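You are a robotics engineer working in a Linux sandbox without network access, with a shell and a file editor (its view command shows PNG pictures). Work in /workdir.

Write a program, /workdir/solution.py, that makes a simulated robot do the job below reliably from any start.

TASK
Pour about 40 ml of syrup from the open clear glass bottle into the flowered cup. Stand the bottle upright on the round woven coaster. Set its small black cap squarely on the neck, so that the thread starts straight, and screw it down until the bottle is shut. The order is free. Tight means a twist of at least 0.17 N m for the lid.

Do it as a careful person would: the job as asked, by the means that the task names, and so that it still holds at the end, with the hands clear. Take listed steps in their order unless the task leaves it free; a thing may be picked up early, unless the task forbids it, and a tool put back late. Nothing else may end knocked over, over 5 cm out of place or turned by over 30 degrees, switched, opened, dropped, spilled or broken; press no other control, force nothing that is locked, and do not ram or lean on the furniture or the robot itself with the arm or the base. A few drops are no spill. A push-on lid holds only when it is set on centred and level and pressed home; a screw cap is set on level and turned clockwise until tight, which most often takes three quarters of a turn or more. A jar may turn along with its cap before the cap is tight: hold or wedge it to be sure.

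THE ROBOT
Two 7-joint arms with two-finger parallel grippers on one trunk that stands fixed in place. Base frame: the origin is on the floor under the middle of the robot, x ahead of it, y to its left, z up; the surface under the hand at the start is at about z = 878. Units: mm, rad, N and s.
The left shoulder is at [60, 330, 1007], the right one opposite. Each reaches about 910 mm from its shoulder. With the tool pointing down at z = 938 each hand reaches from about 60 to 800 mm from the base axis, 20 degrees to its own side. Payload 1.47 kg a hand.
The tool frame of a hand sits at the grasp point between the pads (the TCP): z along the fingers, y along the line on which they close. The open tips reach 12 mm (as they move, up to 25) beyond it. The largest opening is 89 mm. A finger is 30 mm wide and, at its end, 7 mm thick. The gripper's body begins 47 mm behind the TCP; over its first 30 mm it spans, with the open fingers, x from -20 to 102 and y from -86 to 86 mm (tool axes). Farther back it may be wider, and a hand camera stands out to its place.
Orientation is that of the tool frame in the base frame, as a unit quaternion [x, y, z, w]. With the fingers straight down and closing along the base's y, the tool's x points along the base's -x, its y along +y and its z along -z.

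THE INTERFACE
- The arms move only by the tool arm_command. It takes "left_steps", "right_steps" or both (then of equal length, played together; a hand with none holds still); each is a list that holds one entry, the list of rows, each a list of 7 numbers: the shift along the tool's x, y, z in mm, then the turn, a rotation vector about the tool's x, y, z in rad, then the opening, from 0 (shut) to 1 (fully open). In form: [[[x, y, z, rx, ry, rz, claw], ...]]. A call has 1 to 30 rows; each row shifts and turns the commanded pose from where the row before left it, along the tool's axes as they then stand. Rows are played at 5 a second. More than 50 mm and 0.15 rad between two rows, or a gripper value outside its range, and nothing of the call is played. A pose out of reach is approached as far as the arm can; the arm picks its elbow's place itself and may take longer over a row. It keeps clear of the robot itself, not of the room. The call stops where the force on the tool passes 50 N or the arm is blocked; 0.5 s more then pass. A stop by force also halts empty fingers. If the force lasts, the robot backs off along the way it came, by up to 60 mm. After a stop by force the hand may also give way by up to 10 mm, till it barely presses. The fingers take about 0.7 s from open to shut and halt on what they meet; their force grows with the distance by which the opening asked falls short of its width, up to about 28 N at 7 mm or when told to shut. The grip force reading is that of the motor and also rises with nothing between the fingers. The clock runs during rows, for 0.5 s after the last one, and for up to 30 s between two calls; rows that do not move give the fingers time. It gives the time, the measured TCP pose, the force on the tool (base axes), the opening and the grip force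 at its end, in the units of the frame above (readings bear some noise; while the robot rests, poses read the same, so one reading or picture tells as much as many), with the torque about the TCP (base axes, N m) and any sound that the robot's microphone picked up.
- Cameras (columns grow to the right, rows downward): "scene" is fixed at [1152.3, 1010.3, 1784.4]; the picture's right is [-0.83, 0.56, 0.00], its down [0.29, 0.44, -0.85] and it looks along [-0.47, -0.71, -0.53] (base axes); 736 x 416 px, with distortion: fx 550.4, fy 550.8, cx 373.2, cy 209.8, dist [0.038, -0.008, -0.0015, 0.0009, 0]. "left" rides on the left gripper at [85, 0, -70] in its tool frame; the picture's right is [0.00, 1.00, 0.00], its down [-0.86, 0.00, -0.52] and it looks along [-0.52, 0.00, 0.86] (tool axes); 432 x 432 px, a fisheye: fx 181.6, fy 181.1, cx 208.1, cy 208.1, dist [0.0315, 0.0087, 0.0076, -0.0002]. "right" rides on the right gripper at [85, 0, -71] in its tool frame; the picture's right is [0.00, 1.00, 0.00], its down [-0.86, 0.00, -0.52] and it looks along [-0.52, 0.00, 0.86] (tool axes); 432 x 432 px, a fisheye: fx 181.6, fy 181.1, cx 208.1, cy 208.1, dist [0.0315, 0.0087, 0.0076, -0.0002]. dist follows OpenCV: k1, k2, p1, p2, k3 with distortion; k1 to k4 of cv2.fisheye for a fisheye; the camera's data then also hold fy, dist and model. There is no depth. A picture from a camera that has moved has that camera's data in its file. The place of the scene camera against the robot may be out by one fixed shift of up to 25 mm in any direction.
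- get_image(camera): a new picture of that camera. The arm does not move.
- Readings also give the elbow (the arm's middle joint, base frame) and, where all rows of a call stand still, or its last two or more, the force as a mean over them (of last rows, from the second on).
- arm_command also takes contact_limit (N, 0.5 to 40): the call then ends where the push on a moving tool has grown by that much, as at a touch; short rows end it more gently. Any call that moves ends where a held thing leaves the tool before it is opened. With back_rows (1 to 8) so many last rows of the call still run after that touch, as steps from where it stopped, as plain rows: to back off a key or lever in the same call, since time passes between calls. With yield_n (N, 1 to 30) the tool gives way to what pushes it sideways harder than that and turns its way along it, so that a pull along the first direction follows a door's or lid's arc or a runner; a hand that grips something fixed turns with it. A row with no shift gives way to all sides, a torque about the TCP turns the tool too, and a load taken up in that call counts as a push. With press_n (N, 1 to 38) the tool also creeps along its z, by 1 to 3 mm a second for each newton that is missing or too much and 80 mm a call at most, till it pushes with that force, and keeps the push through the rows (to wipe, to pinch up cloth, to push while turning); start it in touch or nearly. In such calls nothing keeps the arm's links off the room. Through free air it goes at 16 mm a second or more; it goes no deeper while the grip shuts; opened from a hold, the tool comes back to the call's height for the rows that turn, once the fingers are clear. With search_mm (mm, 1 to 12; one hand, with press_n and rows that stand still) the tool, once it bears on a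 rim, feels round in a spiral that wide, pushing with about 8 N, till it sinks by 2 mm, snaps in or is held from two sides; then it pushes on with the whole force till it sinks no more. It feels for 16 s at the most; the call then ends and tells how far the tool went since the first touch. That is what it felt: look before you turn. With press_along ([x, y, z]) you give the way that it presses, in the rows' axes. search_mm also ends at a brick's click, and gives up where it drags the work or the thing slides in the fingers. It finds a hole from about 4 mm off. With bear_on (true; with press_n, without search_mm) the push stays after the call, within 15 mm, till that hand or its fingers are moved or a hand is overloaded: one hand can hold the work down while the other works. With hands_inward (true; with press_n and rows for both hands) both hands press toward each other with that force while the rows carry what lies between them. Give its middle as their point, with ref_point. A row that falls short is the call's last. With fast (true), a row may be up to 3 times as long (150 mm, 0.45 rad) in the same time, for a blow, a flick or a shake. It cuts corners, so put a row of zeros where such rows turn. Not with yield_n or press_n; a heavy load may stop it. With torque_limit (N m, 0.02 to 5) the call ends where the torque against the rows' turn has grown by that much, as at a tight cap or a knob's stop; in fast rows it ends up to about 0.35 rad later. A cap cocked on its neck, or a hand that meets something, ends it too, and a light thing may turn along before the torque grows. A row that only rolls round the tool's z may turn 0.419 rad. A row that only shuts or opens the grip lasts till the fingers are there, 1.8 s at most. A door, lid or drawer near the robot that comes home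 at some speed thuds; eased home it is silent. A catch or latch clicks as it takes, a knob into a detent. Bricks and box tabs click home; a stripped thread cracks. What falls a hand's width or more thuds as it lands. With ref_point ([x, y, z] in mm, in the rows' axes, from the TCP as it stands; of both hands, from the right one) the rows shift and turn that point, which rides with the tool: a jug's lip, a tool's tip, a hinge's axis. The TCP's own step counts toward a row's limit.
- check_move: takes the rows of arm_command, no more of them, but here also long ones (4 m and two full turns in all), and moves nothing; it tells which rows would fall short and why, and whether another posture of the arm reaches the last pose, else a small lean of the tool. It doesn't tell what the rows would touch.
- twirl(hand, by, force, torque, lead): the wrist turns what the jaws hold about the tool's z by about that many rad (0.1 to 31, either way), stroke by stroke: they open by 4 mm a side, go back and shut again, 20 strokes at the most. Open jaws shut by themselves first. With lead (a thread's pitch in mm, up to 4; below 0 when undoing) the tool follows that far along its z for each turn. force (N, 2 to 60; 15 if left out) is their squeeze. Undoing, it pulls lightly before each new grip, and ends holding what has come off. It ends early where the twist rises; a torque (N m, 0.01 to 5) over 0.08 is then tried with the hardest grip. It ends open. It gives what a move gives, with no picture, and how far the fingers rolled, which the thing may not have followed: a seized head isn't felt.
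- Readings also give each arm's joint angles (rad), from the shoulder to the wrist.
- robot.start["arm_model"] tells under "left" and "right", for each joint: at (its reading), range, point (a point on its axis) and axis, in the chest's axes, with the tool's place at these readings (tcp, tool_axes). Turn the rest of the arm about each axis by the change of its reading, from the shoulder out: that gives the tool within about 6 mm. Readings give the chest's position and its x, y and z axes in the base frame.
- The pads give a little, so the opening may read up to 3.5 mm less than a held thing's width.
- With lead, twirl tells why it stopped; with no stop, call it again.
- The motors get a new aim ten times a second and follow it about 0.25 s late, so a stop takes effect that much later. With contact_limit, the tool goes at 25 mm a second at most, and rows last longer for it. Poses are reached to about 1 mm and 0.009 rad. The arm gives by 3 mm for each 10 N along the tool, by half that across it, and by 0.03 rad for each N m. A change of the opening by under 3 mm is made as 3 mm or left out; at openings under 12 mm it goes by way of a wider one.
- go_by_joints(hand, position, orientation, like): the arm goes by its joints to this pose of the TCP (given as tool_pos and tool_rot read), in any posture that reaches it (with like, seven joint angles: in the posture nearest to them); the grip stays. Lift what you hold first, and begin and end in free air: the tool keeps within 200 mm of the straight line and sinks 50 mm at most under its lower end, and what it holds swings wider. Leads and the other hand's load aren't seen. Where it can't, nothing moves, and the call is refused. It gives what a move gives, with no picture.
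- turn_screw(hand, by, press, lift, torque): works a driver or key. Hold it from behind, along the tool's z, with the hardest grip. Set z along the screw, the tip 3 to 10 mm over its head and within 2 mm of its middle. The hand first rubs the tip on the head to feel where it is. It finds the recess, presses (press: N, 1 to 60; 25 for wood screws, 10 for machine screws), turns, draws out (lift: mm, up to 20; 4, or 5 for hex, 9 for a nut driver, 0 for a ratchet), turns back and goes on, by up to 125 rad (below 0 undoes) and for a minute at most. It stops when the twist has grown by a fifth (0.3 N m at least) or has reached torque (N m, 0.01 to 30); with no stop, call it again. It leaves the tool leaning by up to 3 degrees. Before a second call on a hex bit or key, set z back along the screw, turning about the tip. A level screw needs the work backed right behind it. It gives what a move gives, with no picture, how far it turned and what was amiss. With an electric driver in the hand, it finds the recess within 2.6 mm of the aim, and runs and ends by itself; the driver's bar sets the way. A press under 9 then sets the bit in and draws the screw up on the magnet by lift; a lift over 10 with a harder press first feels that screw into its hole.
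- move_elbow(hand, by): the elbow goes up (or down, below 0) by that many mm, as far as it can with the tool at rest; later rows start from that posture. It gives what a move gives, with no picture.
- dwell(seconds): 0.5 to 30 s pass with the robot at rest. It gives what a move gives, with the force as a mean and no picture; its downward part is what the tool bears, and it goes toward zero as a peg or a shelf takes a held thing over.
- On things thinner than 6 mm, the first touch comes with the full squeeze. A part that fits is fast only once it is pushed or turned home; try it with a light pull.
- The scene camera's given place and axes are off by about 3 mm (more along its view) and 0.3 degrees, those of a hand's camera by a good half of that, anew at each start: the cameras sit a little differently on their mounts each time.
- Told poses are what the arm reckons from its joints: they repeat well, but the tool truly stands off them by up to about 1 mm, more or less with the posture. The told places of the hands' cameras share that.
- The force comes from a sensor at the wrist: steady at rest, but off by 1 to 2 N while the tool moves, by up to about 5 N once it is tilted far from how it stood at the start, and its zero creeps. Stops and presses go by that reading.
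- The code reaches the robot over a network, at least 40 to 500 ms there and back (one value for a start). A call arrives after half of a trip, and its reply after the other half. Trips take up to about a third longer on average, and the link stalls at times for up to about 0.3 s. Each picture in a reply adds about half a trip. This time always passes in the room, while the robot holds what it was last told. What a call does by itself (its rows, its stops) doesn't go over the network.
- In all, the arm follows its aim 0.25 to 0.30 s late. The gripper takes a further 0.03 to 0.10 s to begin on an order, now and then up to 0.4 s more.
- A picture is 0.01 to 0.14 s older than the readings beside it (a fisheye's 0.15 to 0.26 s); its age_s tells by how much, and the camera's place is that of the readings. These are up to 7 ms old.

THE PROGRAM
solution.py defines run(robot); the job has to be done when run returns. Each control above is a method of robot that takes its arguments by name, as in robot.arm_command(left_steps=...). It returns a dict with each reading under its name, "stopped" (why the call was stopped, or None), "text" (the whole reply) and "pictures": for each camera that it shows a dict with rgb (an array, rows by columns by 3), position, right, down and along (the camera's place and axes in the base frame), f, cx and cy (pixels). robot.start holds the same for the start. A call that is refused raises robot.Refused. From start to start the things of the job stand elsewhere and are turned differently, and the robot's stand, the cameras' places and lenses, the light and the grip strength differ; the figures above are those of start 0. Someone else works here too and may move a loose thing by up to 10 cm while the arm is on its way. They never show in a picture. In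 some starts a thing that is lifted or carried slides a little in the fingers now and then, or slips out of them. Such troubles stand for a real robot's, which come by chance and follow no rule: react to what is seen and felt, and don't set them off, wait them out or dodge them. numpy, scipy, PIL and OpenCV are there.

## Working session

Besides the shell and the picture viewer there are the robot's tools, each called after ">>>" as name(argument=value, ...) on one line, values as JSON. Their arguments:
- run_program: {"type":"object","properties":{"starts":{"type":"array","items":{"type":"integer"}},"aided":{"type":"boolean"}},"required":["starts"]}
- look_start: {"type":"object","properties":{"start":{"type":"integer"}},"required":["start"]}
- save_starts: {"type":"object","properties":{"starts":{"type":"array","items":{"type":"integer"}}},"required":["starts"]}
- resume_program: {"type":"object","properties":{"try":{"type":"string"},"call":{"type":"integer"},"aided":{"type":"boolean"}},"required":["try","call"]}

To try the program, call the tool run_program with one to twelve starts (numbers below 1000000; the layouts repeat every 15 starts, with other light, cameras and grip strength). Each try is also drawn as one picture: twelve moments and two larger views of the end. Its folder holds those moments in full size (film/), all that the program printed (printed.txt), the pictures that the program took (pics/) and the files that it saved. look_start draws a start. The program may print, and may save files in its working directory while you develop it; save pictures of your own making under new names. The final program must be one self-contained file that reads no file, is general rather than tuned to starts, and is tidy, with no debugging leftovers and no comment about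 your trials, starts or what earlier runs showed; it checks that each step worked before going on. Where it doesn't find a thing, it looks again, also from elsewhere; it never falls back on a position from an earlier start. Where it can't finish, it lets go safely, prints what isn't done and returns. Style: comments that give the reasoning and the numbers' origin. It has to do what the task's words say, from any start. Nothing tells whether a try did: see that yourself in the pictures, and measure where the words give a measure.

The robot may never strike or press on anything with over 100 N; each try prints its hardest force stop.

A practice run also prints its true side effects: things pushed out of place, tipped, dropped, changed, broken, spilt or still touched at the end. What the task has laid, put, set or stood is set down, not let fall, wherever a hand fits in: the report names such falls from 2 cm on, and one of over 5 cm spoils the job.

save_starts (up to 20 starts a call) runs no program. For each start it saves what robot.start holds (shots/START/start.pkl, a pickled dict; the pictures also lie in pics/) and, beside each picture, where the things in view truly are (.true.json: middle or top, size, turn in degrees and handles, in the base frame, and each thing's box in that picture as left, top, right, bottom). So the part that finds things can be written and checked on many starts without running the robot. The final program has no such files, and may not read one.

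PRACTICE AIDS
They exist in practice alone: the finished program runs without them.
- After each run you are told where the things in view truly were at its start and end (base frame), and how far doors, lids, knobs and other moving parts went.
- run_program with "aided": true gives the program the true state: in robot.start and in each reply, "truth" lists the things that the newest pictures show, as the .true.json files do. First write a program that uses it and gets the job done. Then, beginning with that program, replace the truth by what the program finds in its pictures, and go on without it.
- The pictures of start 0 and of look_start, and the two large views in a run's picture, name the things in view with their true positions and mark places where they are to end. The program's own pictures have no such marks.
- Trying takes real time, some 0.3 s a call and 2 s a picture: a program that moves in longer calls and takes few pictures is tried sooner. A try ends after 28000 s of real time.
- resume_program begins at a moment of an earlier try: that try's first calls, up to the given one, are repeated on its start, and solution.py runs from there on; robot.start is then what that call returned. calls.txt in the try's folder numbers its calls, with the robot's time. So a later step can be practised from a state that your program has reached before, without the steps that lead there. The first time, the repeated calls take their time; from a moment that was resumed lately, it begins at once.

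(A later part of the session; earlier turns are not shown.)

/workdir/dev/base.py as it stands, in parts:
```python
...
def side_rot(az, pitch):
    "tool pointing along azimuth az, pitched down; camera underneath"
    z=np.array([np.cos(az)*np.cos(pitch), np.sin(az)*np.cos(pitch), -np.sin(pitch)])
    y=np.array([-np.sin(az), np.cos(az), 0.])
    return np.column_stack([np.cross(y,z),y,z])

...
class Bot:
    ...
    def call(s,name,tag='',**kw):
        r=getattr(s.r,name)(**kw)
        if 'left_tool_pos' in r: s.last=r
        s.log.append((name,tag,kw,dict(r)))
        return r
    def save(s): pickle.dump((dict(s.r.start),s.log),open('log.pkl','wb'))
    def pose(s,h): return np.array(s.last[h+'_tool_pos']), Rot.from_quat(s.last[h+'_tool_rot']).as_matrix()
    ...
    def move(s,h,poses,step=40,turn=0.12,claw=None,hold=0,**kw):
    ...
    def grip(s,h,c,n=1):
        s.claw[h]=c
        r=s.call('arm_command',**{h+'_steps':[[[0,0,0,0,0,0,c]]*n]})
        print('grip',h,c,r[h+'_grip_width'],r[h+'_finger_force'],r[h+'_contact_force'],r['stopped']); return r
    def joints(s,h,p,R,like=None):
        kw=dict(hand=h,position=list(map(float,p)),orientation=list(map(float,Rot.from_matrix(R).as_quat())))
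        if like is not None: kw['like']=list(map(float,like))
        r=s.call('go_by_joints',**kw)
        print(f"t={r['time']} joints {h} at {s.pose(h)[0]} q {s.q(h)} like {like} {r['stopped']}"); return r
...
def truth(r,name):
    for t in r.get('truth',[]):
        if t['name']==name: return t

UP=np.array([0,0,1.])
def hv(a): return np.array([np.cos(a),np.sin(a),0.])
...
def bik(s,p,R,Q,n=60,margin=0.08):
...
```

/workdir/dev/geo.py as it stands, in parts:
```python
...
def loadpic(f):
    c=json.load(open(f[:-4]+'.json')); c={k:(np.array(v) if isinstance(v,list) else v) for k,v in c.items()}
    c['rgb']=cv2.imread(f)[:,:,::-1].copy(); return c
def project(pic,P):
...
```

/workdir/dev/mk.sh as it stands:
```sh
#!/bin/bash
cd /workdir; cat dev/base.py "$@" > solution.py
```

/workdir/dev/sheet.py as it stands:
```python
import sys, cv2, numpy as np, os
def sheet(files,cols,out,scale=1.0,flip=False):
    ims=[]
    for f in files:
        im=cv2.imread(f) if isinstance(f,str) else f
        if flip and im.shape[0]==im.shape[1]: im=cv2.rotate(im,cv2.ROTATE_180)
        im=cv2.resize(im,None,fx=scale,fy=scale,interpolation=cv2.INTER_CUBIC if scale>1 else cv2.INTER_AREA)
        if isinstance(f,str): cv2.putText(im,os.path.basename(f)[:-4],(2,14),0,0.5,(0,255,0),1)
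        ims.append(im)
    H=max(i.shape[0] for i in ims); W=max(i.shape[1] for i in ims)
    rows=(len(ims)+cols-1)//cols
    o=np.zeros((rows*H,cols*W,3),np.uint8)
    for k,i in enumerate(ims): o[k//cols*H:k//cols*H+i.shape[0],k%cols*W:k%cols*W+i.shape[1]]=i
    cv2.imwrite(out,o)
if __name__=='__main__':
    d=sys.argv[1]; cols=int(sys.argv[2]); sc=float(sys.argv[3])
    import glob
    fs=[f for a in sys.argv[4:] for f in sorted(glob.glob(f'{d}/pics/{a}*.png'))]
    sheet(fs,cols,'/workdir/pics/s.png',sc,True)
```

```bash
cd /workdir; cut -c1-400 runs/004_start6/printed.txt | sed -e 's/ F .*//' -e 's/err .* q/q/'; ls runs/004_start6/pics/*.png | xargs -n1 basename | tr '\n' ' '
```

```text
t=6.1 joints right at [ 300.1 -560.2 1250. ] q [-1.19 -0.32  0.3   1.5   0.1   1.94  2.27] like None None
t=10.6 joints left at [ 423.   -93.3 1079.6] q [ 1.69 -0.12 -0.66  2.05  2.32 -0.21  0.81] like [ 1.7  -0.12 -0.68  2.03  2.41 -0.21  0.71] None
t=13.4 left at [ 490.6 -180.7  970.3] q [ 1.02  0.37 -0.1   1.74  2.68  0.02  0.51]
grip left 0 52.4 28.0 [0.3, 2.6, -0.6] None
    table 21.2 [0.39, 2.69, -0.67] 52.4
t=22.7 left at [ 491.8 -180.   995.4] q [ 0.93  0.34  0.01  1.72  2.58 -0.04  0.57]
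    air 25.5 [0.38, 2.6, -3.73] 52.4
every row is in reach
t=32.4 left at [773.5 288.4 995.2] q [-0.2   0.75 -0.02  1.19  1.13  1.28  1.3 ]
    up 35.2 [1.16, 2.51, -3.83] 52.4
t=38.9 joints right at [ 668.8   97.4 1050.1] q [ 0.67  0.89 -0.4   0.64  0.62  1.37  2.29] like [ 0.68  0.91 -0.46  0.61  0.67  1.39  2.28] None
t=44.0 left at [759.4 266.6 969. ] q [ 0.05  0.45  0.15  1.72  1.76  0.01 -0.3 ]
    ref 47.8 [-0.49, 2.18, -3.38] 52.1
t=50.2 left at [759.3 267.5 975. ] q [ 0.25  0.45 -0.09  1.66  2.25  0.03 -0.79]
    82 51.9 [-0.67, 2.24, -3.51] 52.1
    82 54.0 [-0.66, 2.25, -3.51] 52.1
    82 55.7 [-0.67, 2.25, -3.51] 52.1
    82 57.5 [-0.68, 2.24, -3.51] 52.1
t=58.9 left at [759.3 267.  968.8] q [-0.02  0.46  0.24  1.69  1.85 -0.03 -0.42]
    ref 62.6 [-0.48, 2.02, -3.39] 52.1
poured N 82 -0.01
t=64.5 left at [759.7 266.2 977.6] q [ 0.32  0.46 -0.18  1.65  2.41  0.05 -0.96]
    85 66.2 [-0.68, 2.28, -3.44] 52.1
    85 68.3 [-0.69, 2.27, -3.43] 52.1
    85 70.0 [-0.69, 2.27, -3.43] 52.1
    85 71.8 [-0.69, 2.25, -3.43] 52.1
t=73.2 left at [758.8 267.2 969.1] q [-0.12  0.47  0.36  1.68  1.87 -0.07 -0.47]
    ref 76.9 [-0.57, 1.96, -3.38] 52.1
poured N 85 0.0
t=78.7 left at [758.9 267.2 978.5] q [ 0.36  0.46 -0.23  1.65  2.52  0.06 -1.08]
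    87 80.4 [-0.74, 2.22, -3.59] 52.1
    87 82.5 [-0.76, 2.24, -3.58] 52.1
    87 84.2 [-0.76, 2.23, -3.6] 52.1
    87 86.0 [-0.74, 2.22, -3.58] 52.1
t=87.5 left at [758.8 267.  969.6] q [-0.16  0.49  0.42  1.66  1.92 -0.1  -0.55]
    ref 91.2 [-0.57, 1.97, -3.48] 52.1
poured N 87 -0.1
t=93.1 left at [759.5 267.5 979.4] q [ 0.41  0.46 -0.3   1.66  2.6   0.09 -1.17]
    89 94.8 [-0.68, 2.18, -3.44] 52.1
    89 96.9 [-0.64, 2.16, -3.45] 52.1
    89 98.6 [-0.64, 2.16, -3.46] 52.1
    89 100.3 [-0.63, 2.18, -3.47] 52.1
t=102.1 left at [759.4 266.9 969.5] q [-0.18  0.49  0.45  1.67  1.86 -0.09 -0.5 ]
    ref 105.9 [-0.48, 2.07, -3.38] 52.1
poured N 89 0.0
t=107.9 left at [758.5 266.6 981.1] q [ 0.45  0.46 -0.35  1.67  2.64  0.09 -1.21]
    90 109.6 [-0.63, 2.08, -3.57] 52.1
    90 111.6 [-0.64, 2.08, -3.59] 52.1
    90 113.4 [-0.65, 2.07, -3.59] 52.1
    90 115.1 [-0.63, 2.08, -3.58] 52.1
t=117.6 left at [759.6 268.  969.4] q [-0.2   0.5   0.47  1.65  1.92 -0.11 -0.57]
    ref 121.4 [-0.58, 1.99, -3.42] 52.1
poured N 90 -0.04
t=124.2 left at [757.8 265.1 982.7] q [ 0.47  0.46 -0.38  1.67  2.68  0.1  -1.24]
    91 125.9 [-0.75, 2.1, -3.39] 52.1
    91 128.0 [-0.73, 2.1, -3.39] 52.1
    91 129.8 [-0.76, 2.1, -3.38] 52.1
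    91 131.5 [-0.78, 2.1, -3.37] 52.1
t=133.3 left at [759.5 267.1 970.5] q [-0.16  0.49  0.42  1.66  1.91 -0.09 -0.54]
    ref 137.0 [-0.57, 1.88, -3.39] 52.1
poured N 91 -0.01
t=139.0 left at [758.4 265.6 982.9] q [ 0.5   0.46 -0.41  1.68  2.69  0.12 -1.26]
    92 140.8 [-0.81, 2.06, -3.51] 52.1
    92 142.9 [-0.82, 2.05, -3.53] 52.1
    92 144.6 [-0.8, 2.09, -3.52] 52.1
    92 146.3 [-0.8, 2.08, -3.51] 52.1
t=147.9 left at [758.5 266.4 968.2] q [-0.18  0.5   0.45  1.64  1.98 -0.1  -0.61]
    ref 151.7 [-0.58, 1.91, -3.44] 52.1
poured N 92 -0.06
t=153.8 left at [758.1 266.3 985.8] q [ 0.51  0.46 -0.43  1.68  2.73  0.12 -1.3 ]
    93 155.6 [-0.59, 2.06, -3.57] 52.1
    93 157.7 [-0.61, 2.06, -3.54] 52.1
    93 159.4 [-0.6, 2.08, -3.54] 52.1
    93 161.2 [-0.61, 2.07, -3.54] 52.1
t=162.8 left at [758.9 265.1 969. ] q [-0.17  0.49  0.44  1.66  1.9  -0.11 -0.53]
    ref 166.5 [-0.62, 2.02, -3.34] 52.1
poured N 93 0.04
t=168.7 left at [758.1 265.8 986.9] q [ 0.56  0.46 -0.48  1.69  2.75  0.14 -1.32]
    94 170.4 [-0.55, 2.23, -3.34] 52.1
    94 172.6 [-0.56, 2.24, -3.3] 52.1
    94 174.3 [-0.57, 2.22, -3.31] 52.1
    94 176.1 [-0.55, 2.23, -3.32] 52.1
t=178.8 left at [759.4 267.6 969. ] q [-0.17  0.49  0.43  1.65  1.93 -0.1  -0.57]
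    ref 182.5 [-0.45, 1.99, -3.27] 51.5
poured N 94 0.11
t=184.8 left at [758.1 265.5 989.3] q [ 0.59  0.47 -0.51  1.69  2.78  0.14 -1.36]
    95 186.6 [-0.65, 2.05, -3.19] 51.5
    95 188.6 [-0.68, 2.09, -3.1] 51.5
    95 190.4 [-0.7, 2.05, -3.08] 51.5
    95 192.2 [-0.7, 2.04, -3.08] 51.5
t=194.1 left at [759.8 268.  968.8] q [-0.2   0.5   0.47  1.65  1.91 -0.11 -0.55]
    ref 197.8 [-0.7, 1.87, -2.91] 51.5
poured N 95 0.47
t=201.1 left at [756.5 264.1 991. ] q [ 0.62  0.46 -0.55  1.7   2.83  0.15 -1.4 ]
    96 202.8 [-0.86, 2.15, -3.05] 51.5
    96 204.9 [-0.89, 2.16, -3.01] 51.5
    96 206.7 [-0.88, 2.15, -3.01] 51.5
    96 208.4 [-0.89, 2.15, -3.01] 51.5
t=210.2 left at [759.  266.  968.8] q [-0.21  0.51  0.49  1.64  1.96 -0.13 -0.61]
    ref 213.9 [-0.65, 1.86, -2.91] 51.5
poured N 96 0.47
t=216.3 left at [756.5 264.5 993.1] q [ 0.65  0.47 -0.59  1.72  2.86  0.18 -1.44]
    98 218.1 [-0.75, 1.99, -2.99] 51.5
    98 220.2 [-0.77, 1.99, -2.91] 51.5
    98 221.9 [-0.77, 1.99, -2.91] 51.5
    98 223.6 [-0.75, 2.01, -2.91] 51.5
t=226.2 left at [758.6 265.4 970.5] q [-0.18  0.5   0.45  1.65  1.94 -0.12 -0.58]
    ref 230.0 [-0.76, 1.86, -2.79] 51.5
poured N 98 0.59
t=236.9 left at [777.5 288.3 994.7] q [-0.29  0.78  0.14  1.15  1.01  1.24  1.35]
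    up 239.7 [0.96, 2.47, -2.84] 51.5
000_left.png 000_right.png 000_scene.png 008_left.png 013_left.png 018_left.png 021_right.png 025_right.png 026_scene.png 027_left.png 030_right.png 040_right.png 050_right.png 060_right.png 071_right.png 081_right.png 091_right.png 101_right.png 110_right.png 120_right.png 130_right.png 139_right.png 146_right.png 147_scene.png 148_left.png 151_left.png 152_right.png 
```

```bash
cd /workdir; python3 dev/sheet.py runs/004_start6 3 1.0 018 021 025 151 152 026 ; python3 - <<'EOF'
import sys; sys.path.insert(0,'/workdir/dev')
from sheet import sheet
import glob
sheet(sorted(glob.glob('/workdir/runs/004_start6/film/*'))[1:4],3,'/workdir/pics/s2.png',0.8)
EOF
```

```text
(no output)
```

View /workdir/pics/s.png

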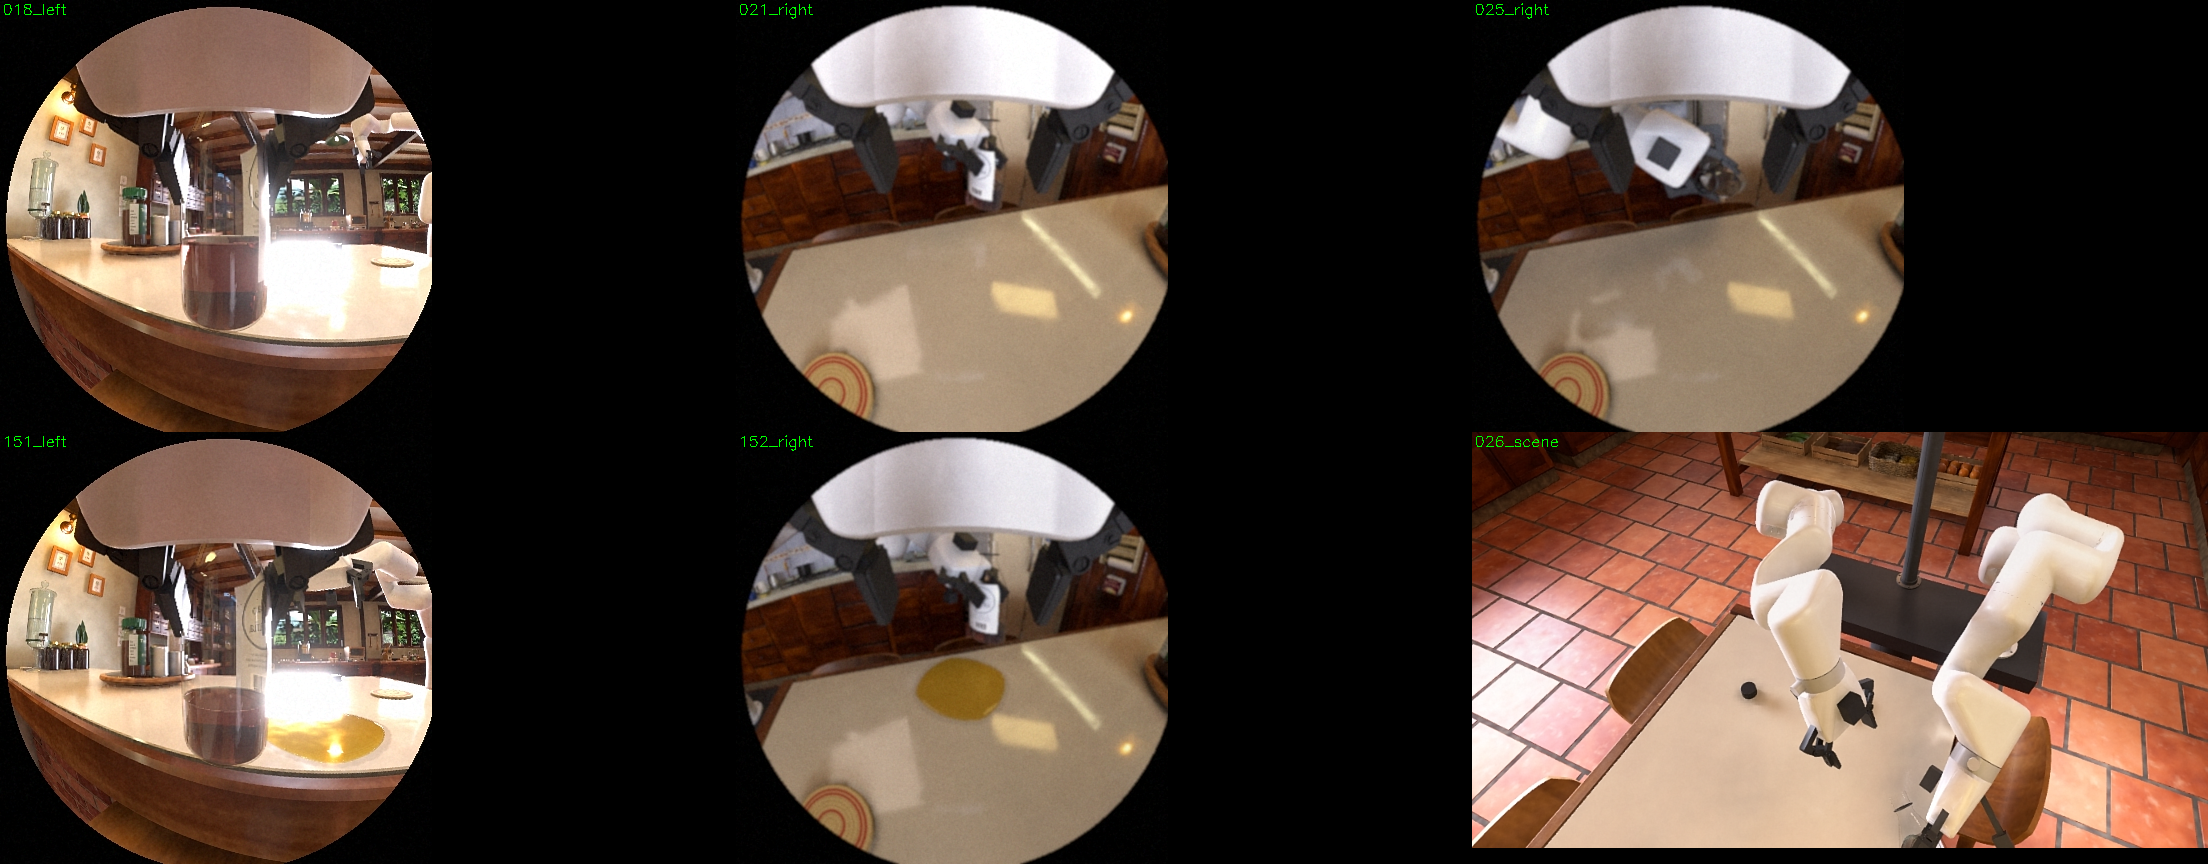

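```bash
cd /workdir; python3 - <<'EOF'
import sys; sys.path.insert(0,'/workdir/dev')
from geo import *
from sheet import sheet
d='runs/004_start6/pics/'
ims=[]
for n in ['008','013','018','027','148','151']:
    im=cv2.rotate(cv2.imread(d+n+'_left.png'),cv2.ROTATE_180)[90:350,130:320]
    im=(255*(im/255.)**0.7).astype(np.uint8)
    ims.append(im)
sheet(ims,3,'pics/s.png',2.2)
EOF
```

```text
(no output)
```

View /workdir/pics/s.png

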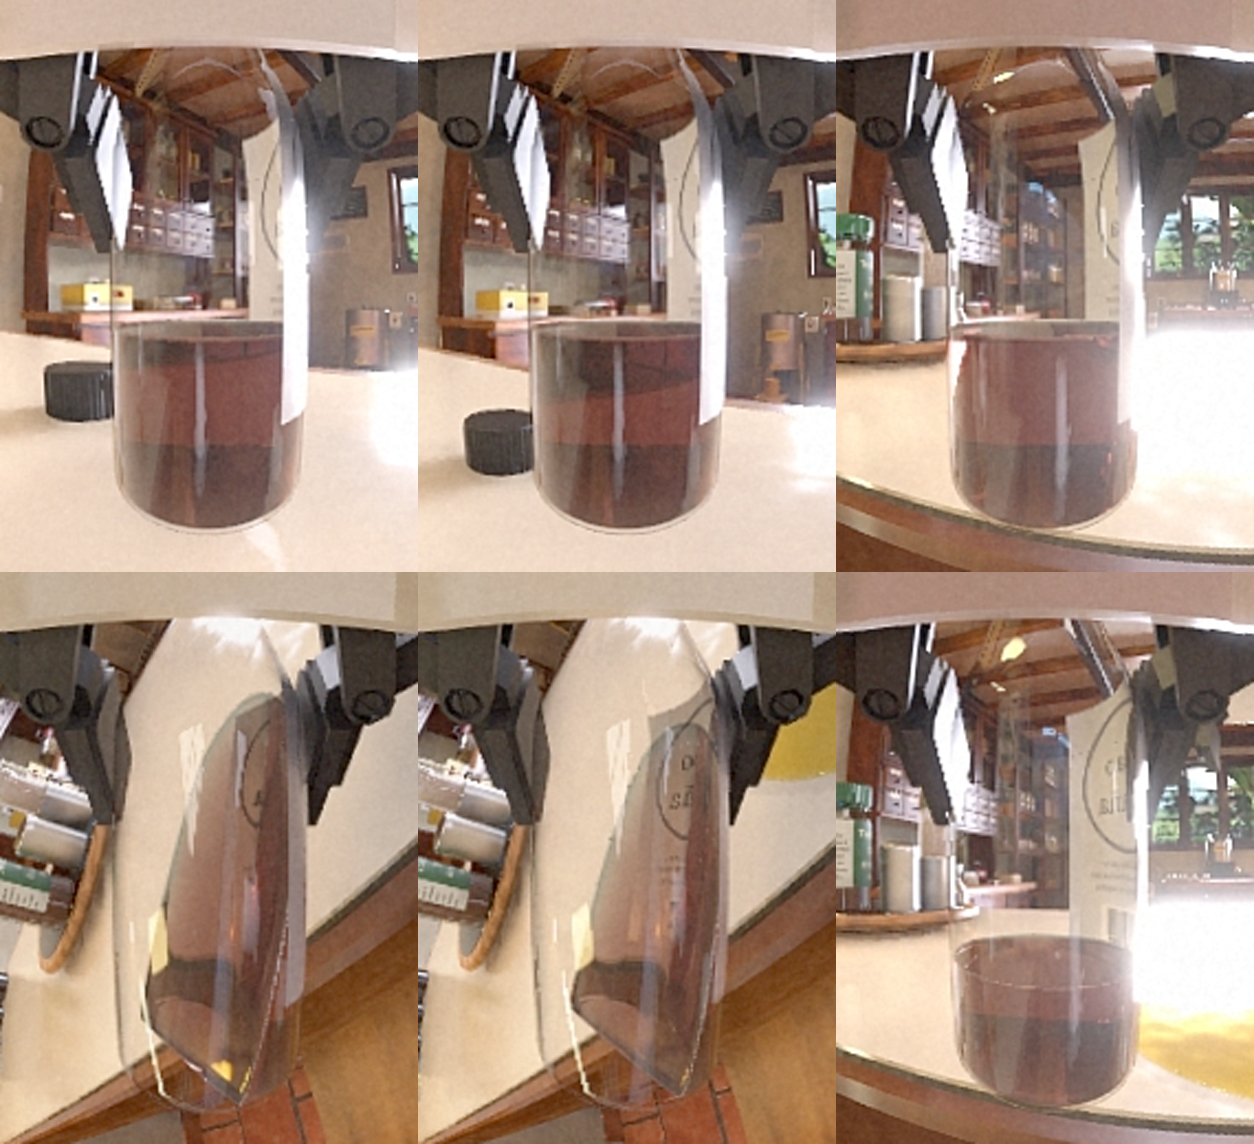

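```bash
cd /workdir; cat > dev/t3.py <<'EOF'
import sys; sys.path.insert(0,'/workdir/dev')
from geo import *
from base import *
def unroll(pic,c,yaw,a,b,back,z0=-5,z1=60,res=0.125):
    t=np.radians(np.linspace(-80,80,200)); z=np.arange(z1,z0,-res)
    x=(a if back else -a)*np.cos(t); y=-b*np.sin(t)
    P=np.array(c)+x[None,:,None]*hv(yaw)+y[None,:,None]*hv(yaw+np.pi/2)+z[:,None,None]*UP
    uv=project(pic,P).astype(np.float32)
    im=cv2.remap(pic['rgb'],uv[...,0],uv[...,1],cv2.INTER_CUBIC)[:,:,::-1]
    im=(255*(im/255.)**0.7).astype(np.uint8).copy()
    for zz in range(0,z1,5):
        yy=int((z1-zz)/res); cv2.line(im,(0,yy),(8,yy),(0,255,0),1); cv2.line(im,(95,yy),(105,yy),(0,255,0),1); cv2.putText(im,str(zz),(9,yy+4),0,0.35,(0,255,0),1)
    return im
if __name__=='__main__':
  out=[]
  for f,c,yaw in (('runs/004_start6/pics/008_left.png',[494,-184,880],-52),('runs/004_start6/pics/151_left.png',[779,284,994-91.3],-60),('runs/002_start13/pics/018_right.png',[681,-244,880],3),('runs/002_start13/pics/011_right.png',[681,-244,880],3)):
    pic=loadpic(f)
    out+=[unroll(pic,c,np.radians(yaw),36,24.5,bk) for bk in (0,1)]
  cv2.imwrite('pics/s.png',np.hstack(out))
EOF
python3 dev/t3.py
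```

```text
(no output)
```

View /workdir/pics/s.png

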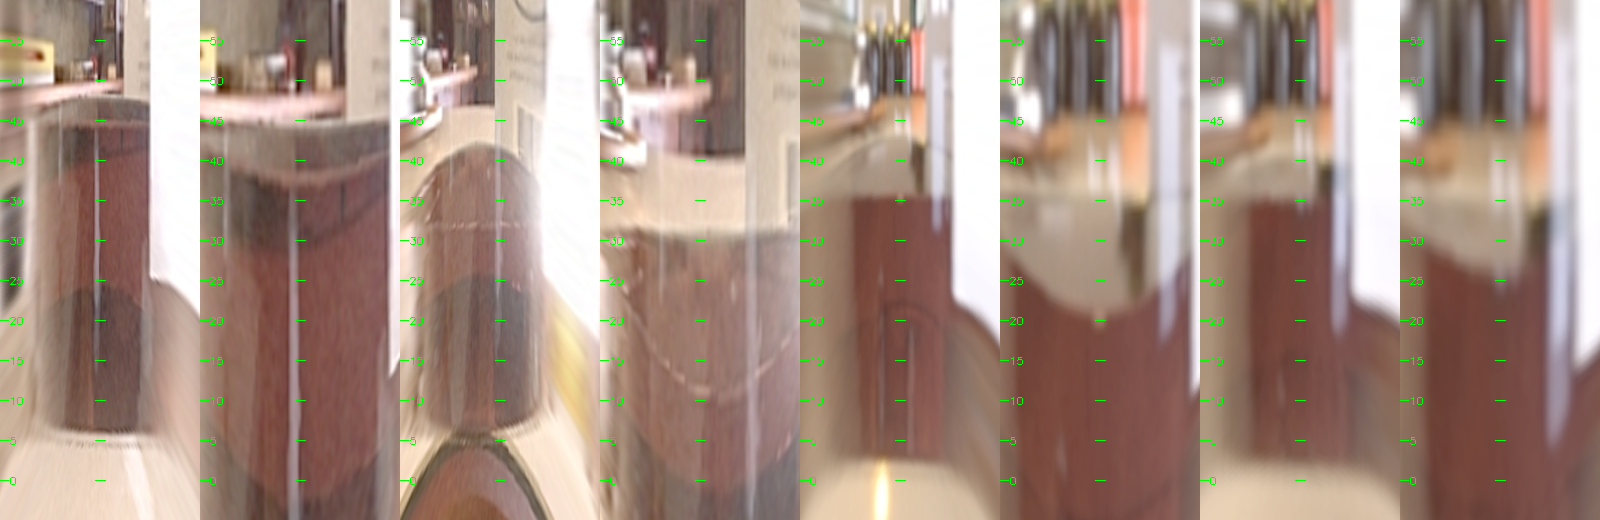

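```bash
cd /workdir && cat > dev/e4.py <<'EOF'

def run(robot):
    b=Bot(robot)
    try:
        D=np.radians
        def tr(cam,name):
            r=b.call('get_image',camera=cam); t=truth(r,name); print('   truth',name,t and (t['centre'],t['yaw'],t['tilt'],t['foot_top_z'])); return t
        bt=truth(robot.start,'syrup bottle'); c=np.array(bt['centre']); az=D(bt['yaw'])
        co=np.array(truth(robot.start,'woven coaster')['centre']); cap=np.array(truth(robot.start,'lid')['centre'])
        h='left'; P=D(30); k=b.kin[h]
        R=side_rot(az,P); u=hv(az)
        g=np.array([c[0],c[1],970.])-5*u
        b.joints('right',np.array([300,-560,1250.]),side_rot(0,np.pi/2))
        pre=g-u*110+UP*30
        Q,ok=bik(k,pre+UP*80,R,[[0.9,0,0,2.14,2.82,0.03,0.32]],margin=0.2)
        b.joints(h,pre+UP*80,R,Q[0])
        b.move(h,[(pre,R),(g-u*60,R),(g,R)],step=25)
        b.grip(h,0)
        a=D(-85); R2=side_rot(a,P); g2=np.array([co[0],co[1],976.])-5*hv(a)
        b.move(h,[(g+UP*40,R),(g2+UP*34,R2),(g2+UP*8,R2)],step=25,turn=0.08)
        b.move(h,[(g2-UP*6,R2)],step=2,contact_limit=3)
        bt=tr(h,'syrup bottle')
        h='right'; Rd=side_rot(D(60),np.pi/2); k=b.kin[h]
        top=np.array([cap[0],cap[1],1000.])
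        Q,ok=bik(k,top+UP*150,Rd,[[0.2,0.3,0,1.2,0,1,-2]]); b.joints(h,top+UP*150,Rd,Q[0])
        b.move(h,[(top,Rd)]); b.pic(h)
        b.move(h,[(top-UP*60,Rd)],claw=0.75); b.pic(h)
        b.move(h,[(top-UP*92,Rd)],step=10,contact_limit=4); b.pic(h)
        b.grip(h,0); 
        b.move(h,[(top,Rd)],step=20); tr(h,'lid')
        n=np.array([bt['centre'][0],bt['centre'][1],1069.])
        Rd=side_rot(D(90),np.pi/2)
        b.move(h,[(top+UP*130,Rd),(n+UP*60,Rd)]); tr(h,'lid'); b.pic('scene')
        b.move(h,[(n+UP*36,Rd)],step=10); tr(h,'lid')
        print('calls so far',len(b.log))
        r=b.move(h,[(n+UP*5,Rd)],step=1.5,contact_limit=3); tr(h,'lid')
        r=b.call('arm_command',right_steps=[[[0,0,0,0,0,0,0]]*5],press_n=5); print(r['text']); tr(h,'lid')
        for i in range(3):
            r=b.call('twirl',hand=h,by=4.0,force=15,torque=0.25,lead=3); print([l for l in r['text'].split('\n') if not l.startswith(('chest','left_j','left_e','right_e'))]); tr(h,'lid')
        b.pic('scene')
    finally:
        b.save()
EOF
dev/mk.sh dev/e4.py
```

```text
(no output)
```

>>> run_program(starts=[6], aided=true)

```text
start 6: the program ran to its end; ended at 83 s after 33 calls; force stops 0; side effects: syrup bottle is still touched; picture: runs/005_start6/film.png
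truly, at the start (base frame, mm): syrup bottle middle [494.0, -184.0, 971.0], turned -52.0 degrees; floral cup middle [697.0, 186.0, 914.0], turned 41.0 degrees; woven coaster middle [515.0, 24.0, 883.0], turned 5.0 degrees; lid middle [580.0, -200.0, 891.0], turned -90.0 degrees
truly, at the end (base frame, mm): syrup bottle middle [515.0, 24.0, 977.0], turned -80.0 degrees; floral cup middle [697.0, 186.0, 914.0], turned 41.0 degrees; woven coaster middle [515.0, 25.0, 883.0], turned 6.0 degrees; lid middle [526.0, -262.0, 898.0], turned 6.0 degrees
ts allow a turn about the tool's z of: [1.396, -5.061]
chest position: [-0.1, -0.0, 1006.8]
chest axes: [[1.0, 0.0, 0.0], [0.0, 1.0, 0.0], [0.0, 0.0, 1.0]]
   truth lid ([526.0, -262.0, 898.0], 6.0, 90, [873.0, 923.0])
['time: 63.1', 'left_tool_pos: [514.6, 29.3, 977.9]', 'left_tool_rot: [0.583, 0.637, -0.341, 0.37]', 'left_contact_force: [2.2, 1.7, -1.3]', 'left_mean force: [1.43, 2.57, 2.45]', 'left_wrist_torque: [-0.25, 0.05, -0.22]', 'left_grip_width: 52.1', 'left_finger_force: 27.2', 'right_tool_pos: [515.0, 22.8, 1093.3]', 'right_tool_rot: [0.964, 0.266, 0.002, -0.003]', 'right_contact_force: [0.0, -0.2, 0.5]', 'right_mean force: [0.22, -0.64, 1.07]', 'right_wrist_torque: [0.01, 0.01, -0.01]', 'right_grip_width: 0.0', 'right_finger_force: 22.1', 'right_joint angles: [-1.719, -0.763, 1.717, 1.14, 0.78, 1.778, -0.281]', 'fingers rolled: 1.047', 'strokes: 1', 'stopped: the grip shut on nothing']
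   truth lid ([526.0, -262.0, 898.0], 6.0, 90, [873.0, 923.0])
['time: 79.1', 'left_tool_pos: [514.6, 29.3, 977.9]', 'left_tool_rot: [0.583, 0.638, -0.341, 0.371]', 'left_contact_force: [1.8, 2.2, -1.2]', 'left_mean force: [1.67, 2.23, -1.09]', 'left_wrist_torque: [-0.23, 0.11, -0.24]', 'left_grip_width: 52.1', 'left_finger_force: 27.2', 'right_tool_pos: [515.3, 22.4, 1094.1]', 'right_tool_rot: [0.972, 0.234, 0.002, -0.002]', 'right_contact_force: [0.2, -0.2, 0.1]', 'right_mean force: [0.13, -0.14, -0.1]', 'right_wrist_torque: [0.04, 0.02, -0.01]', 'right_grip_width: 0.0', 'right_finger_force: 23.1', 'right_joint angles: [-1.719, -0.768, 1.707, 1.136, 0.787, 1.785, -0.22]', 'fingers rolled: 0.017', 'strokes: 1', 'stopped: the grip shut on nothing']
   truth lid ([526.0, -262.0, 898.0], 6.0, 90, [873.0, 923.0])
['time: 81.7', 'left_tool_pos: [514.6, 29.3, 977.9]', 'left_tool_rot: [0.583, 0.638, -0.341, 0.371]', 'left_contact_force: [1.6, 2.2, -1.1]', 'left_mean force: [1.68, 2.23, -1.08]', 'left_wrist_torque: [-0.21, 0.1, -0.22]', 'left_grip_width: 52.1', 'left_finger_force: 27.6', 'right_tool_pos: [515.3, 22.4, 1094.1]', 'right_tool_rot: [0.972, 0.234, 0.002, -0.002]', 'right_contact_force: [0.0, -0.2, -0.1]', 'right_mean force: [0.13, -0.16, -0.15]', 'right_wrist_torque: [0.05, 0.0, 0.0]', 'right_grip_width: 0.0', 'right_finger_force: 22.3', 'right_joint angles: [-1.719, -0.768, 1.707, 1.136, 0.787, 1.785, -0.22]', 'fingers rolled: 0.0', 'strokes: 0', 'stopped: the jaws are shut, and hold nothing']
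   truth lid ([526.0, -262.0, 898.0], 6.0, 90, [873.0, 923.0])
```

```bash
cd /workdir; cut -c1-1000 runs/005_start6/printed.txt | sed  -e 's/err .* q/q/' | head -50; ls runs/005_start6/pics/*.png | xargs -n1 basename | tr '\n' ' '
```

```text
t=6.1 joints right at [ 300.1 -560.2 1250. ] q [-1.19 -0.32  0.3   1.5   0.1   1.94  2.27] like None None
t=10.6 joints left at [ 423.   -93.3 1079.6] q [ 1.69 -0.12 -0.66  2.05  2.32 -0.21  0.81] like [ 1.7  -0.12 -0.68  2.03  2.41 -0.21  0.71] None
t=13.4 left at [ 490.6 -180.7  970.3] q [ 1.02  0.37 -0.1   1.74  2.68  0.02  0.51] F [0.4, 2.5, -0.9] w 88.8
grip left 0 52.4 28.0 [0.3, 2.6, -0.6] None
t=18.8 left at [515.3  29.3 984. ] q [-0.07  0.08  0.37  2.18  1.32  0.94  1.07] F [1.8, 2.3, -3.3] w 52.4
STOP stopped in row 6 (left hand): the force on the tool changed by as much as was asked; the commanded pose now lies on the row's line, as far along as the tool got
t=20.8 left at [514.6  28.5 976.2] q [-0.07  0.09  0.37  2.19  1.33  0.93  1.05] F [1.7, 2.3, -3.3] w 52.4
   truth syrup bottle ([515.0, 23.0, 978.0], -85.0, 0, [886.0, 1069.0])
t=23.4 joints right at [ 579.9 -199.3 1149.7] q [-2.11 -0.88  1.33  1.07  1.01  2.06  1.83] like [-0.14  1.61  2.96  1.18 -2.01  2.81 -2.97] None
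t=25.0 right at [ 581.  -201.  1001.1] q [-1.86 -1.12  1.33  1.61  1.1   1.76  1.67] F [0.0, 0.0, 0.1] w 88.8
t=26.6 right at [ 579.6 -200.2  939.8] q [-1.82 -1.18  1.41  1.73  1.16  1.66  1.64] F [-0.1, 0.0, 0.1] w 66.9
t=29.0 right at [ 580.1 -200.3  907.9] q [-1.81 -1.23  1.45  1.77  1.21  1.62  1.63] F [-0.2, 0.1, -0.1] w 66.9
grip right 0 35.3 27.8 [0.3, 0.3, 1.7] None
t=32.6 right at [ 580.4 -200.  1000.2] q [-1.86 -1.11  1.34  1.6   1.1   1.77  1.67] F [-0.1, 0.0, -0.4] w 35.3
   truth lid ([581.0, -200.0, 983.0], -90.0, 0, [972.0, 994.0])
STOP stopped in row 8 (right hand): the held thing left the tool; the commanded pose is now the measured one
t=35.2 right at [ 554.6 -115.2 1129.3] q [-1.88 -0.9   1.35  1.17  0.97  1.98  1.45] F [0.2, -0.7, 0.3] w 0.0
   truth lid ([388.0, -274.0, 898.0], -177.0, 91, [873.0, 923.0])
t=39.6 right at [ 515.4   23.4 1104.8] q [-1.77 -0.95  1.43  1.04  1.07  1.97  1.75] F [0.0, -0.2, -0.1] w 0.0
   truth lid ([526.0, -262.0, 898.0], 6.0, 90, [873.0, 923.0])
calls so far 22
STOP stopped in row 11 (right hand): the force on the tool changed by as much as was asked; the commanded pose now lies on the row's line, as far along as the tool got
t=43.0 right at [ 515.9   23.1 1093.6] q [-1.74 -0.97  1.42  1.09  1.06  1.95  1.73] F [-0.2, -0.1, 1.0] w 0.0
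   truth lid ([526.0, -262.0, 898.0], 6.0, 90, [873.0, 923.0])
time: 45.1
left_tool_pos: [514.7, 28.5, 976.2]
left_tool_rot: [0.583, 0.638, -0.341, 0.37]
left_contact_force: [1.7, 2.4, -5.4]
left_mean force: [1.83, 2.32, -5.02]
left_wrist_torque: [-0.17, 0.1, -0.23]
left_grip_width: 52.4
left_finger_force: 28.4
left_joint angles: [-0.066, 0.094, 0.37, 2.187, 1.34, 0.941, 1.044]
left_elbow: [137.0, 316.0, 1294.0]
right_tool_pos: [515.7, 22.8, 1093.4]
right_tool_rot: [-0.705, 0.71, 0.0, 0.003]
right_contact_force: [-0.1, -0.9, 5.3]
right_mean force: [-0.31, -0.59, 4.26]
right_wrist_torque: [-0.07, -0.03, 0.01]
right_grip_width: 0.0
right_finger_force: 21.9
right_joint angles: [-1.731, -0.969, 1.417, 1.108, 1.068, 1.943, 1.735]
right_elbow: [149.0, -103.8, 1180.0]
right joints allow a turn about the tool's z of: [1.396, -5.061]
chest position: [-0.1, -0.0, 1006.8]
chest axes: [[1.0, 0.0, 0.0], [0.0, 1.0, 0.0], [0.0, 0.0, 1.0]]
   truth lid ([526.0, -262.0, 898.0], 6.0, 90, [873.0, 923.0])
['time: 63.1', 'left_tool_pos: [514.6, 29.3, 977.9]', 'left_tool_rot: [0.583, 0.637, -0.341, 0.37]', 'left_contact_force: [2.2, 1.7, -1.3]', 'left_mean force: [1.43, 2.57, 2.45]', 'left_wrist_torque: [-0.25, 0.05, -0.22]', 'left_grip_width: 52.1', 'left_finger_force: 27.2', 'right_tool_pos: [515.0, 22.8, 1093.3]', 'right_tool_rot: [0.964, 0.266, 0.002, -0.003]', 'right_contact_force: [0.0, -0.2, 0.5]', 'right_mean force: [0.22, -0.64, 1.07]', 'right_wrist_torque: [0.01, 0.01, -0.01]', 'right_grip_width: 0.0', 'right_finger_force: 22.1', 'right_joint angles: [-1.719, -0.763, 1.717, 1.14, 0.78, 1.778, -0.281]', 'fingers rolled: 1.047', 'strokes: 1', 'stopped: the grip shut on nothing']
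   truth lid ([526.0, -262.0, 898.0], 6.0, 90, [873.0, 923.0])
['time: 79.1', 'left_tool_pos: [514.6, 29.3, 977.9]', 'left_tool_rot: [0.583, 0.638, -0.341, 0.371]', 'left_contact_force: [1.8, 2.2, -1.2]', 'left_mean force: [1.67, 2.23, -1.09]', 'left_wrist_torque: [-0.23, 0.11, -0.24]', 'left_grip_width: 52.1', 'left_finger_force: 27.2', 'right_tool_pos: [515.3, 22.4, 1094.1]', 'right_tool_rot: [0.972, 0.234, 0.002, -0.002]', 'right_contact_force: [0.2, -0.2, 0.1]', 'right_mean force: [0.13, -0.14, -0.1]', 'right_wrist_torque: [0.04, 0.02, -0.01]', 'right_grip_width: 0.0', 'right_finger_force: 23.1', 'right_joint angles: [-1.719, -0.768, 1.707, 1.136, 0.787, 1.785, -0.22]', 'fingers rolled: 0.017', 'strokes: 1', 'stopped: the grip shut on nothing']
000_left.png 000_right.png 000_scene.png 010_left.png 014_right.png 016_right.png 018_right.png 022_right.png 024_right.png 025_scene.png 027_right.png 030_right.png 032_right.png 035_right.png 038_right.png 040_right.png 041_scene.png 
```

```bash
cd /workdir; python3 dev/sheet.py runs/005_start6 4 1.0 014 016 018 022 024 027 030 040; python3 -c "
import pickle
st,log=pickle.load(open('runs/005_start6/log.pkl','rb'))
for n,tag,kw,r in log:
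    if r['stopped'] and 'left the' in r['stopped']: print(r['text']); print(len(kw['right_steps'][0]))
" | grep -v ^left
```

```text
time: 35.2
right_tool_pos: [554.6, -115.2, 1129.3]
right_tool_rot: [0.708, -0.707, 0.006, 0.002]
right_contact_force: [0.2, -0.7, 0.3]
right_wrist_torque: [0.1, 0.02, 0.0]
right_grip_width: 0.0
right_finger_force: 21.6
right_joint angles: [-1.878, -0.895, 1.349, 1.171, 0.97, 1.977, 1.452]
right_elbow: [176.0, -133.9, 1199.1]
right joints allow a turn about the tool's z of: [1.571, -4.887]
chest position: [-0.1, -0.1, 1006.8]
chest axes: [[1.0, 0.0, 0.0], [0.0, 1.0, 0.0001], [0.0, -0.0001, 1.0]]
heard: thud
stopped in row 8 (right hand): the held thing left the tool; the commanded pose is now the measured one
11
```

View /workdir/pics/s.png

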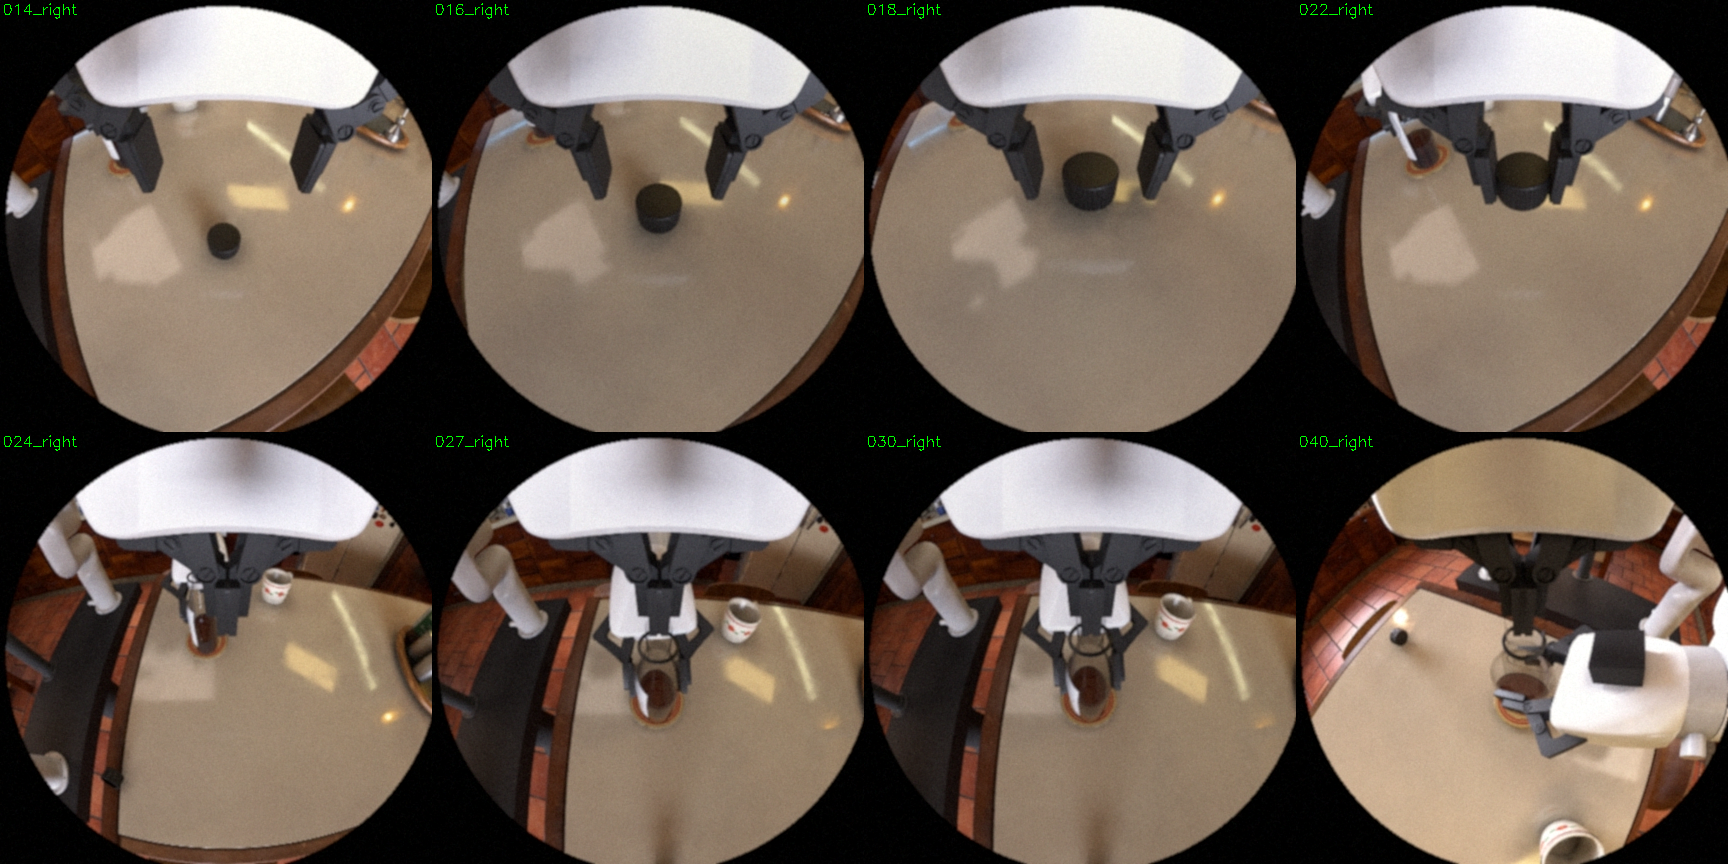

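```bash
cd /workdir; sed -n 12,20p runs/005_start6/calls.txt; cat > dev/e5.py <<'EOF'

def run(robot):
    b=Bot(robot); print(robot.start.keys())
    try:
        D=np.radians
        def tr(cam,name):
            r=b.call('get_image',camera=cam); t=truth(r,name); print('   truth',name,t and (t['centre'],t['yaw'],t['tilt'],t['foot_top_z'])); return t
        def show(r): print({k:v for k,v in r.items() if k not in ('text','truth','pictures') and not k.startswith(('chest','left_j','left_e','right_e','left_tool'))})
        h='right'; p,R=b.pose(h)
        n=np.array([515,23.5,1069.])
        Rd=side_rot(D(90),np.pi/2)
        r=b.move(h,[(p+UP*125,R),(n+UP*56,Rd)],step=15,turn=0.06); tr(h,'lid')
        if r['stopped']: return
        b.move(h,[(n+UP*36,Rd)],step=10); tr(h,'lid')
        r=b.move(h,[(n+UP*2,Rd)],step=1.5,contact_limit=3); tr(h,'lid')
        r=b.call('arm_command',right_steps=[[[0,0,0,0,0,0,0]]*5],press_n=5); show(r); tr(h,'lid')
        for i in range(3):
            r=b.call('twirl',hand=h,by=3.0,force=15,torque=0.25,lead=3); show(r); tr(h,'lid')
        b.pic('scene')
    finally:
        b.save()
EOF
dev/mk.sh dev/e5.py
```

```text
12 26.8 s get_image
13 29.0 s arm_command
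14 29.3 s get_image
15 30.8 s arm_command
16 32.6 s arm_command
17 32.8 s get_image
18 35.2 s arm_command
19 35.4 s get_image
20 35.8 s get_image
```

>>> resume_program(try="runs/005_start6", call=16, aided=true)

```text
start 6: the program ran to its end; ended at 82 s after 15 calls; force stops 0; side effects: syrup bottle is still touched; picture: runs/006_start6/film.png
truly, at the start (base frame, mm): syrup bottle middle [494.0, -184.0, 971.0], turned -52.0 degrees; floral cup middle [697.0, 186.0, 914.0], turned 41.0 degrees; woven coaster middle [515.0, 24.0, 883.0], turned 5.0 degrees; lid middle [580.0, -200.0, 891.0], turned -90.0 degrees
truly, at the end (base frame, mm): syrup bottle middle [515.0, 24.0, 977.0], turned -84.0 degrees; floral cup middle [697.0, 186.0, 914.0], turned 41.0 degrees; woven coaster middle [515.0, 25.0, 883.0], turned 5.0 degrees; lid middle [515.0, 24.0, 1064.0], turned -112.0 degrees
ol_pos': [514.6, 23.7, 1107.8], 'right_tool_rot': [0.708, -0.706, 0.001, 0.002], 'right_contact_force': [-0.2, 0.1, 4.4], 'right_mean force': [-0.29, 0.1, 3.74], 'right_wrist_torque': [-0.03, -0.02, 0.0], 'right_grip_width': 35.3, 'right_finger_force': 27.8, 'right_joint angles': [-1.784, -0.972, 1.393, 1.021, 1.105, 2.005, 1.744], "right joints allow a turn about the tool's z of": [1.222, -5.061]}
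   truth lid ([515.0, 25.0, 1079.0], -64.0, 4, [1066.0, 1091.0])
{'stopped': 'the grip shut on nothing', 'time': 62.5, 'left_contact_force': [2.2, 2.0, -1.3], 'left_mean force': [1.54, 1.73, 2.55], 'left_wrist_torque': [-0.3, 0.1, -0.23], 'left_grip_width': 52.4, 'left_finger_force': 27.5, 'right_tool_pos': [514.4, 22.6, 1099.9], 'right_tool_rot': [0.985, -0.174, -0.003, 0.0], 'right_contact_force': [-0.2, 0.0, 0.4], 'right_mean force': [0.2, 0.25, 1.38], 'right_wrist_torque': [0.04, 0.0, 0.0], 'right_grip_width': 0.0, 'right_finger_force': 22.0, 'right_joint angles': [-1.744, -0.869, 1.562, 1.079, 0.932, 1.892, 0.56], 'fingers rolled': 0.873, 'strokes': 1}
   truth lid ([516.0, 24.0, 1064.0], -112.0, 0, [1053.0, 1076.0])
{'stopped': 'the grip shut on nothing', 'time': 78.2, 'left_contact_force': [1.6, 2.3, -1.3], 'left_mean force': [1.51, 2.16, -1.25], 'left_wrist_torque': [-0.29, 0.12, -0.23], 'left_grip_width': 52.4, 'left_finger_force': 28.2, 'right_tool_pos': [514.0, 23.0, 1100.5], 'right_tool_rot': [0.976, -0.218, -0.002, 0.001], 'right_contact_force': [0.2, -0.2, -0.2], 'right_mean force': [0.22, -0.27, -0.17], 'right_wrist_torque': [0.04, 0.02, 0.0], 'right_grip_width': 0.0, 'right_finger_force': 22.5, 'right_joint angles': [-1.744, -0.873, 1.555, 1.077, 0.939, 1.897, 0.651], 'fingers rolled': 0.017, 'strokes': 1}
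   truth lid ([515.0, 24.0, 1064.0], -112.0, 0, [1053.0, 1075.0])
{'stopped': 'the jaws are shut, and hold nothing', 'time': 80.8, 'left_contact_force': [1.5, 2.4, -1.2], 'left_mean force': [1.55, 2.2, -1.24], 'left_wrist_torque': [-0.28, 0.11, -0.21], 'left_grip_width': 52.4, 'left_finger_force': 28.1, 'right_tool_pos': [514.0, 23.0, 1100.5], 'right_tool_rot': [0.976, -0.218, -0.002, 0.001], 'right_contact_force': [0.4, -0.2, -0.3], 'right_mean force': [0.22, -0.28, -0.22], 'right_wrist_torque': [0.03, 0.05, -0.01], 'right_grip_width': 0.0, 'right_finger_force': 22.7, 'right_joint angles': [-1.744, -0.873, 1.555, 1.077, 0.939, 1.897, 0.651], 'fingers rolled': 0.0, 'strokes': 0}
   truth lid ([515.0, 24.0, 1064.0], -112.0, 0, [1053.0, 1075.0])
```

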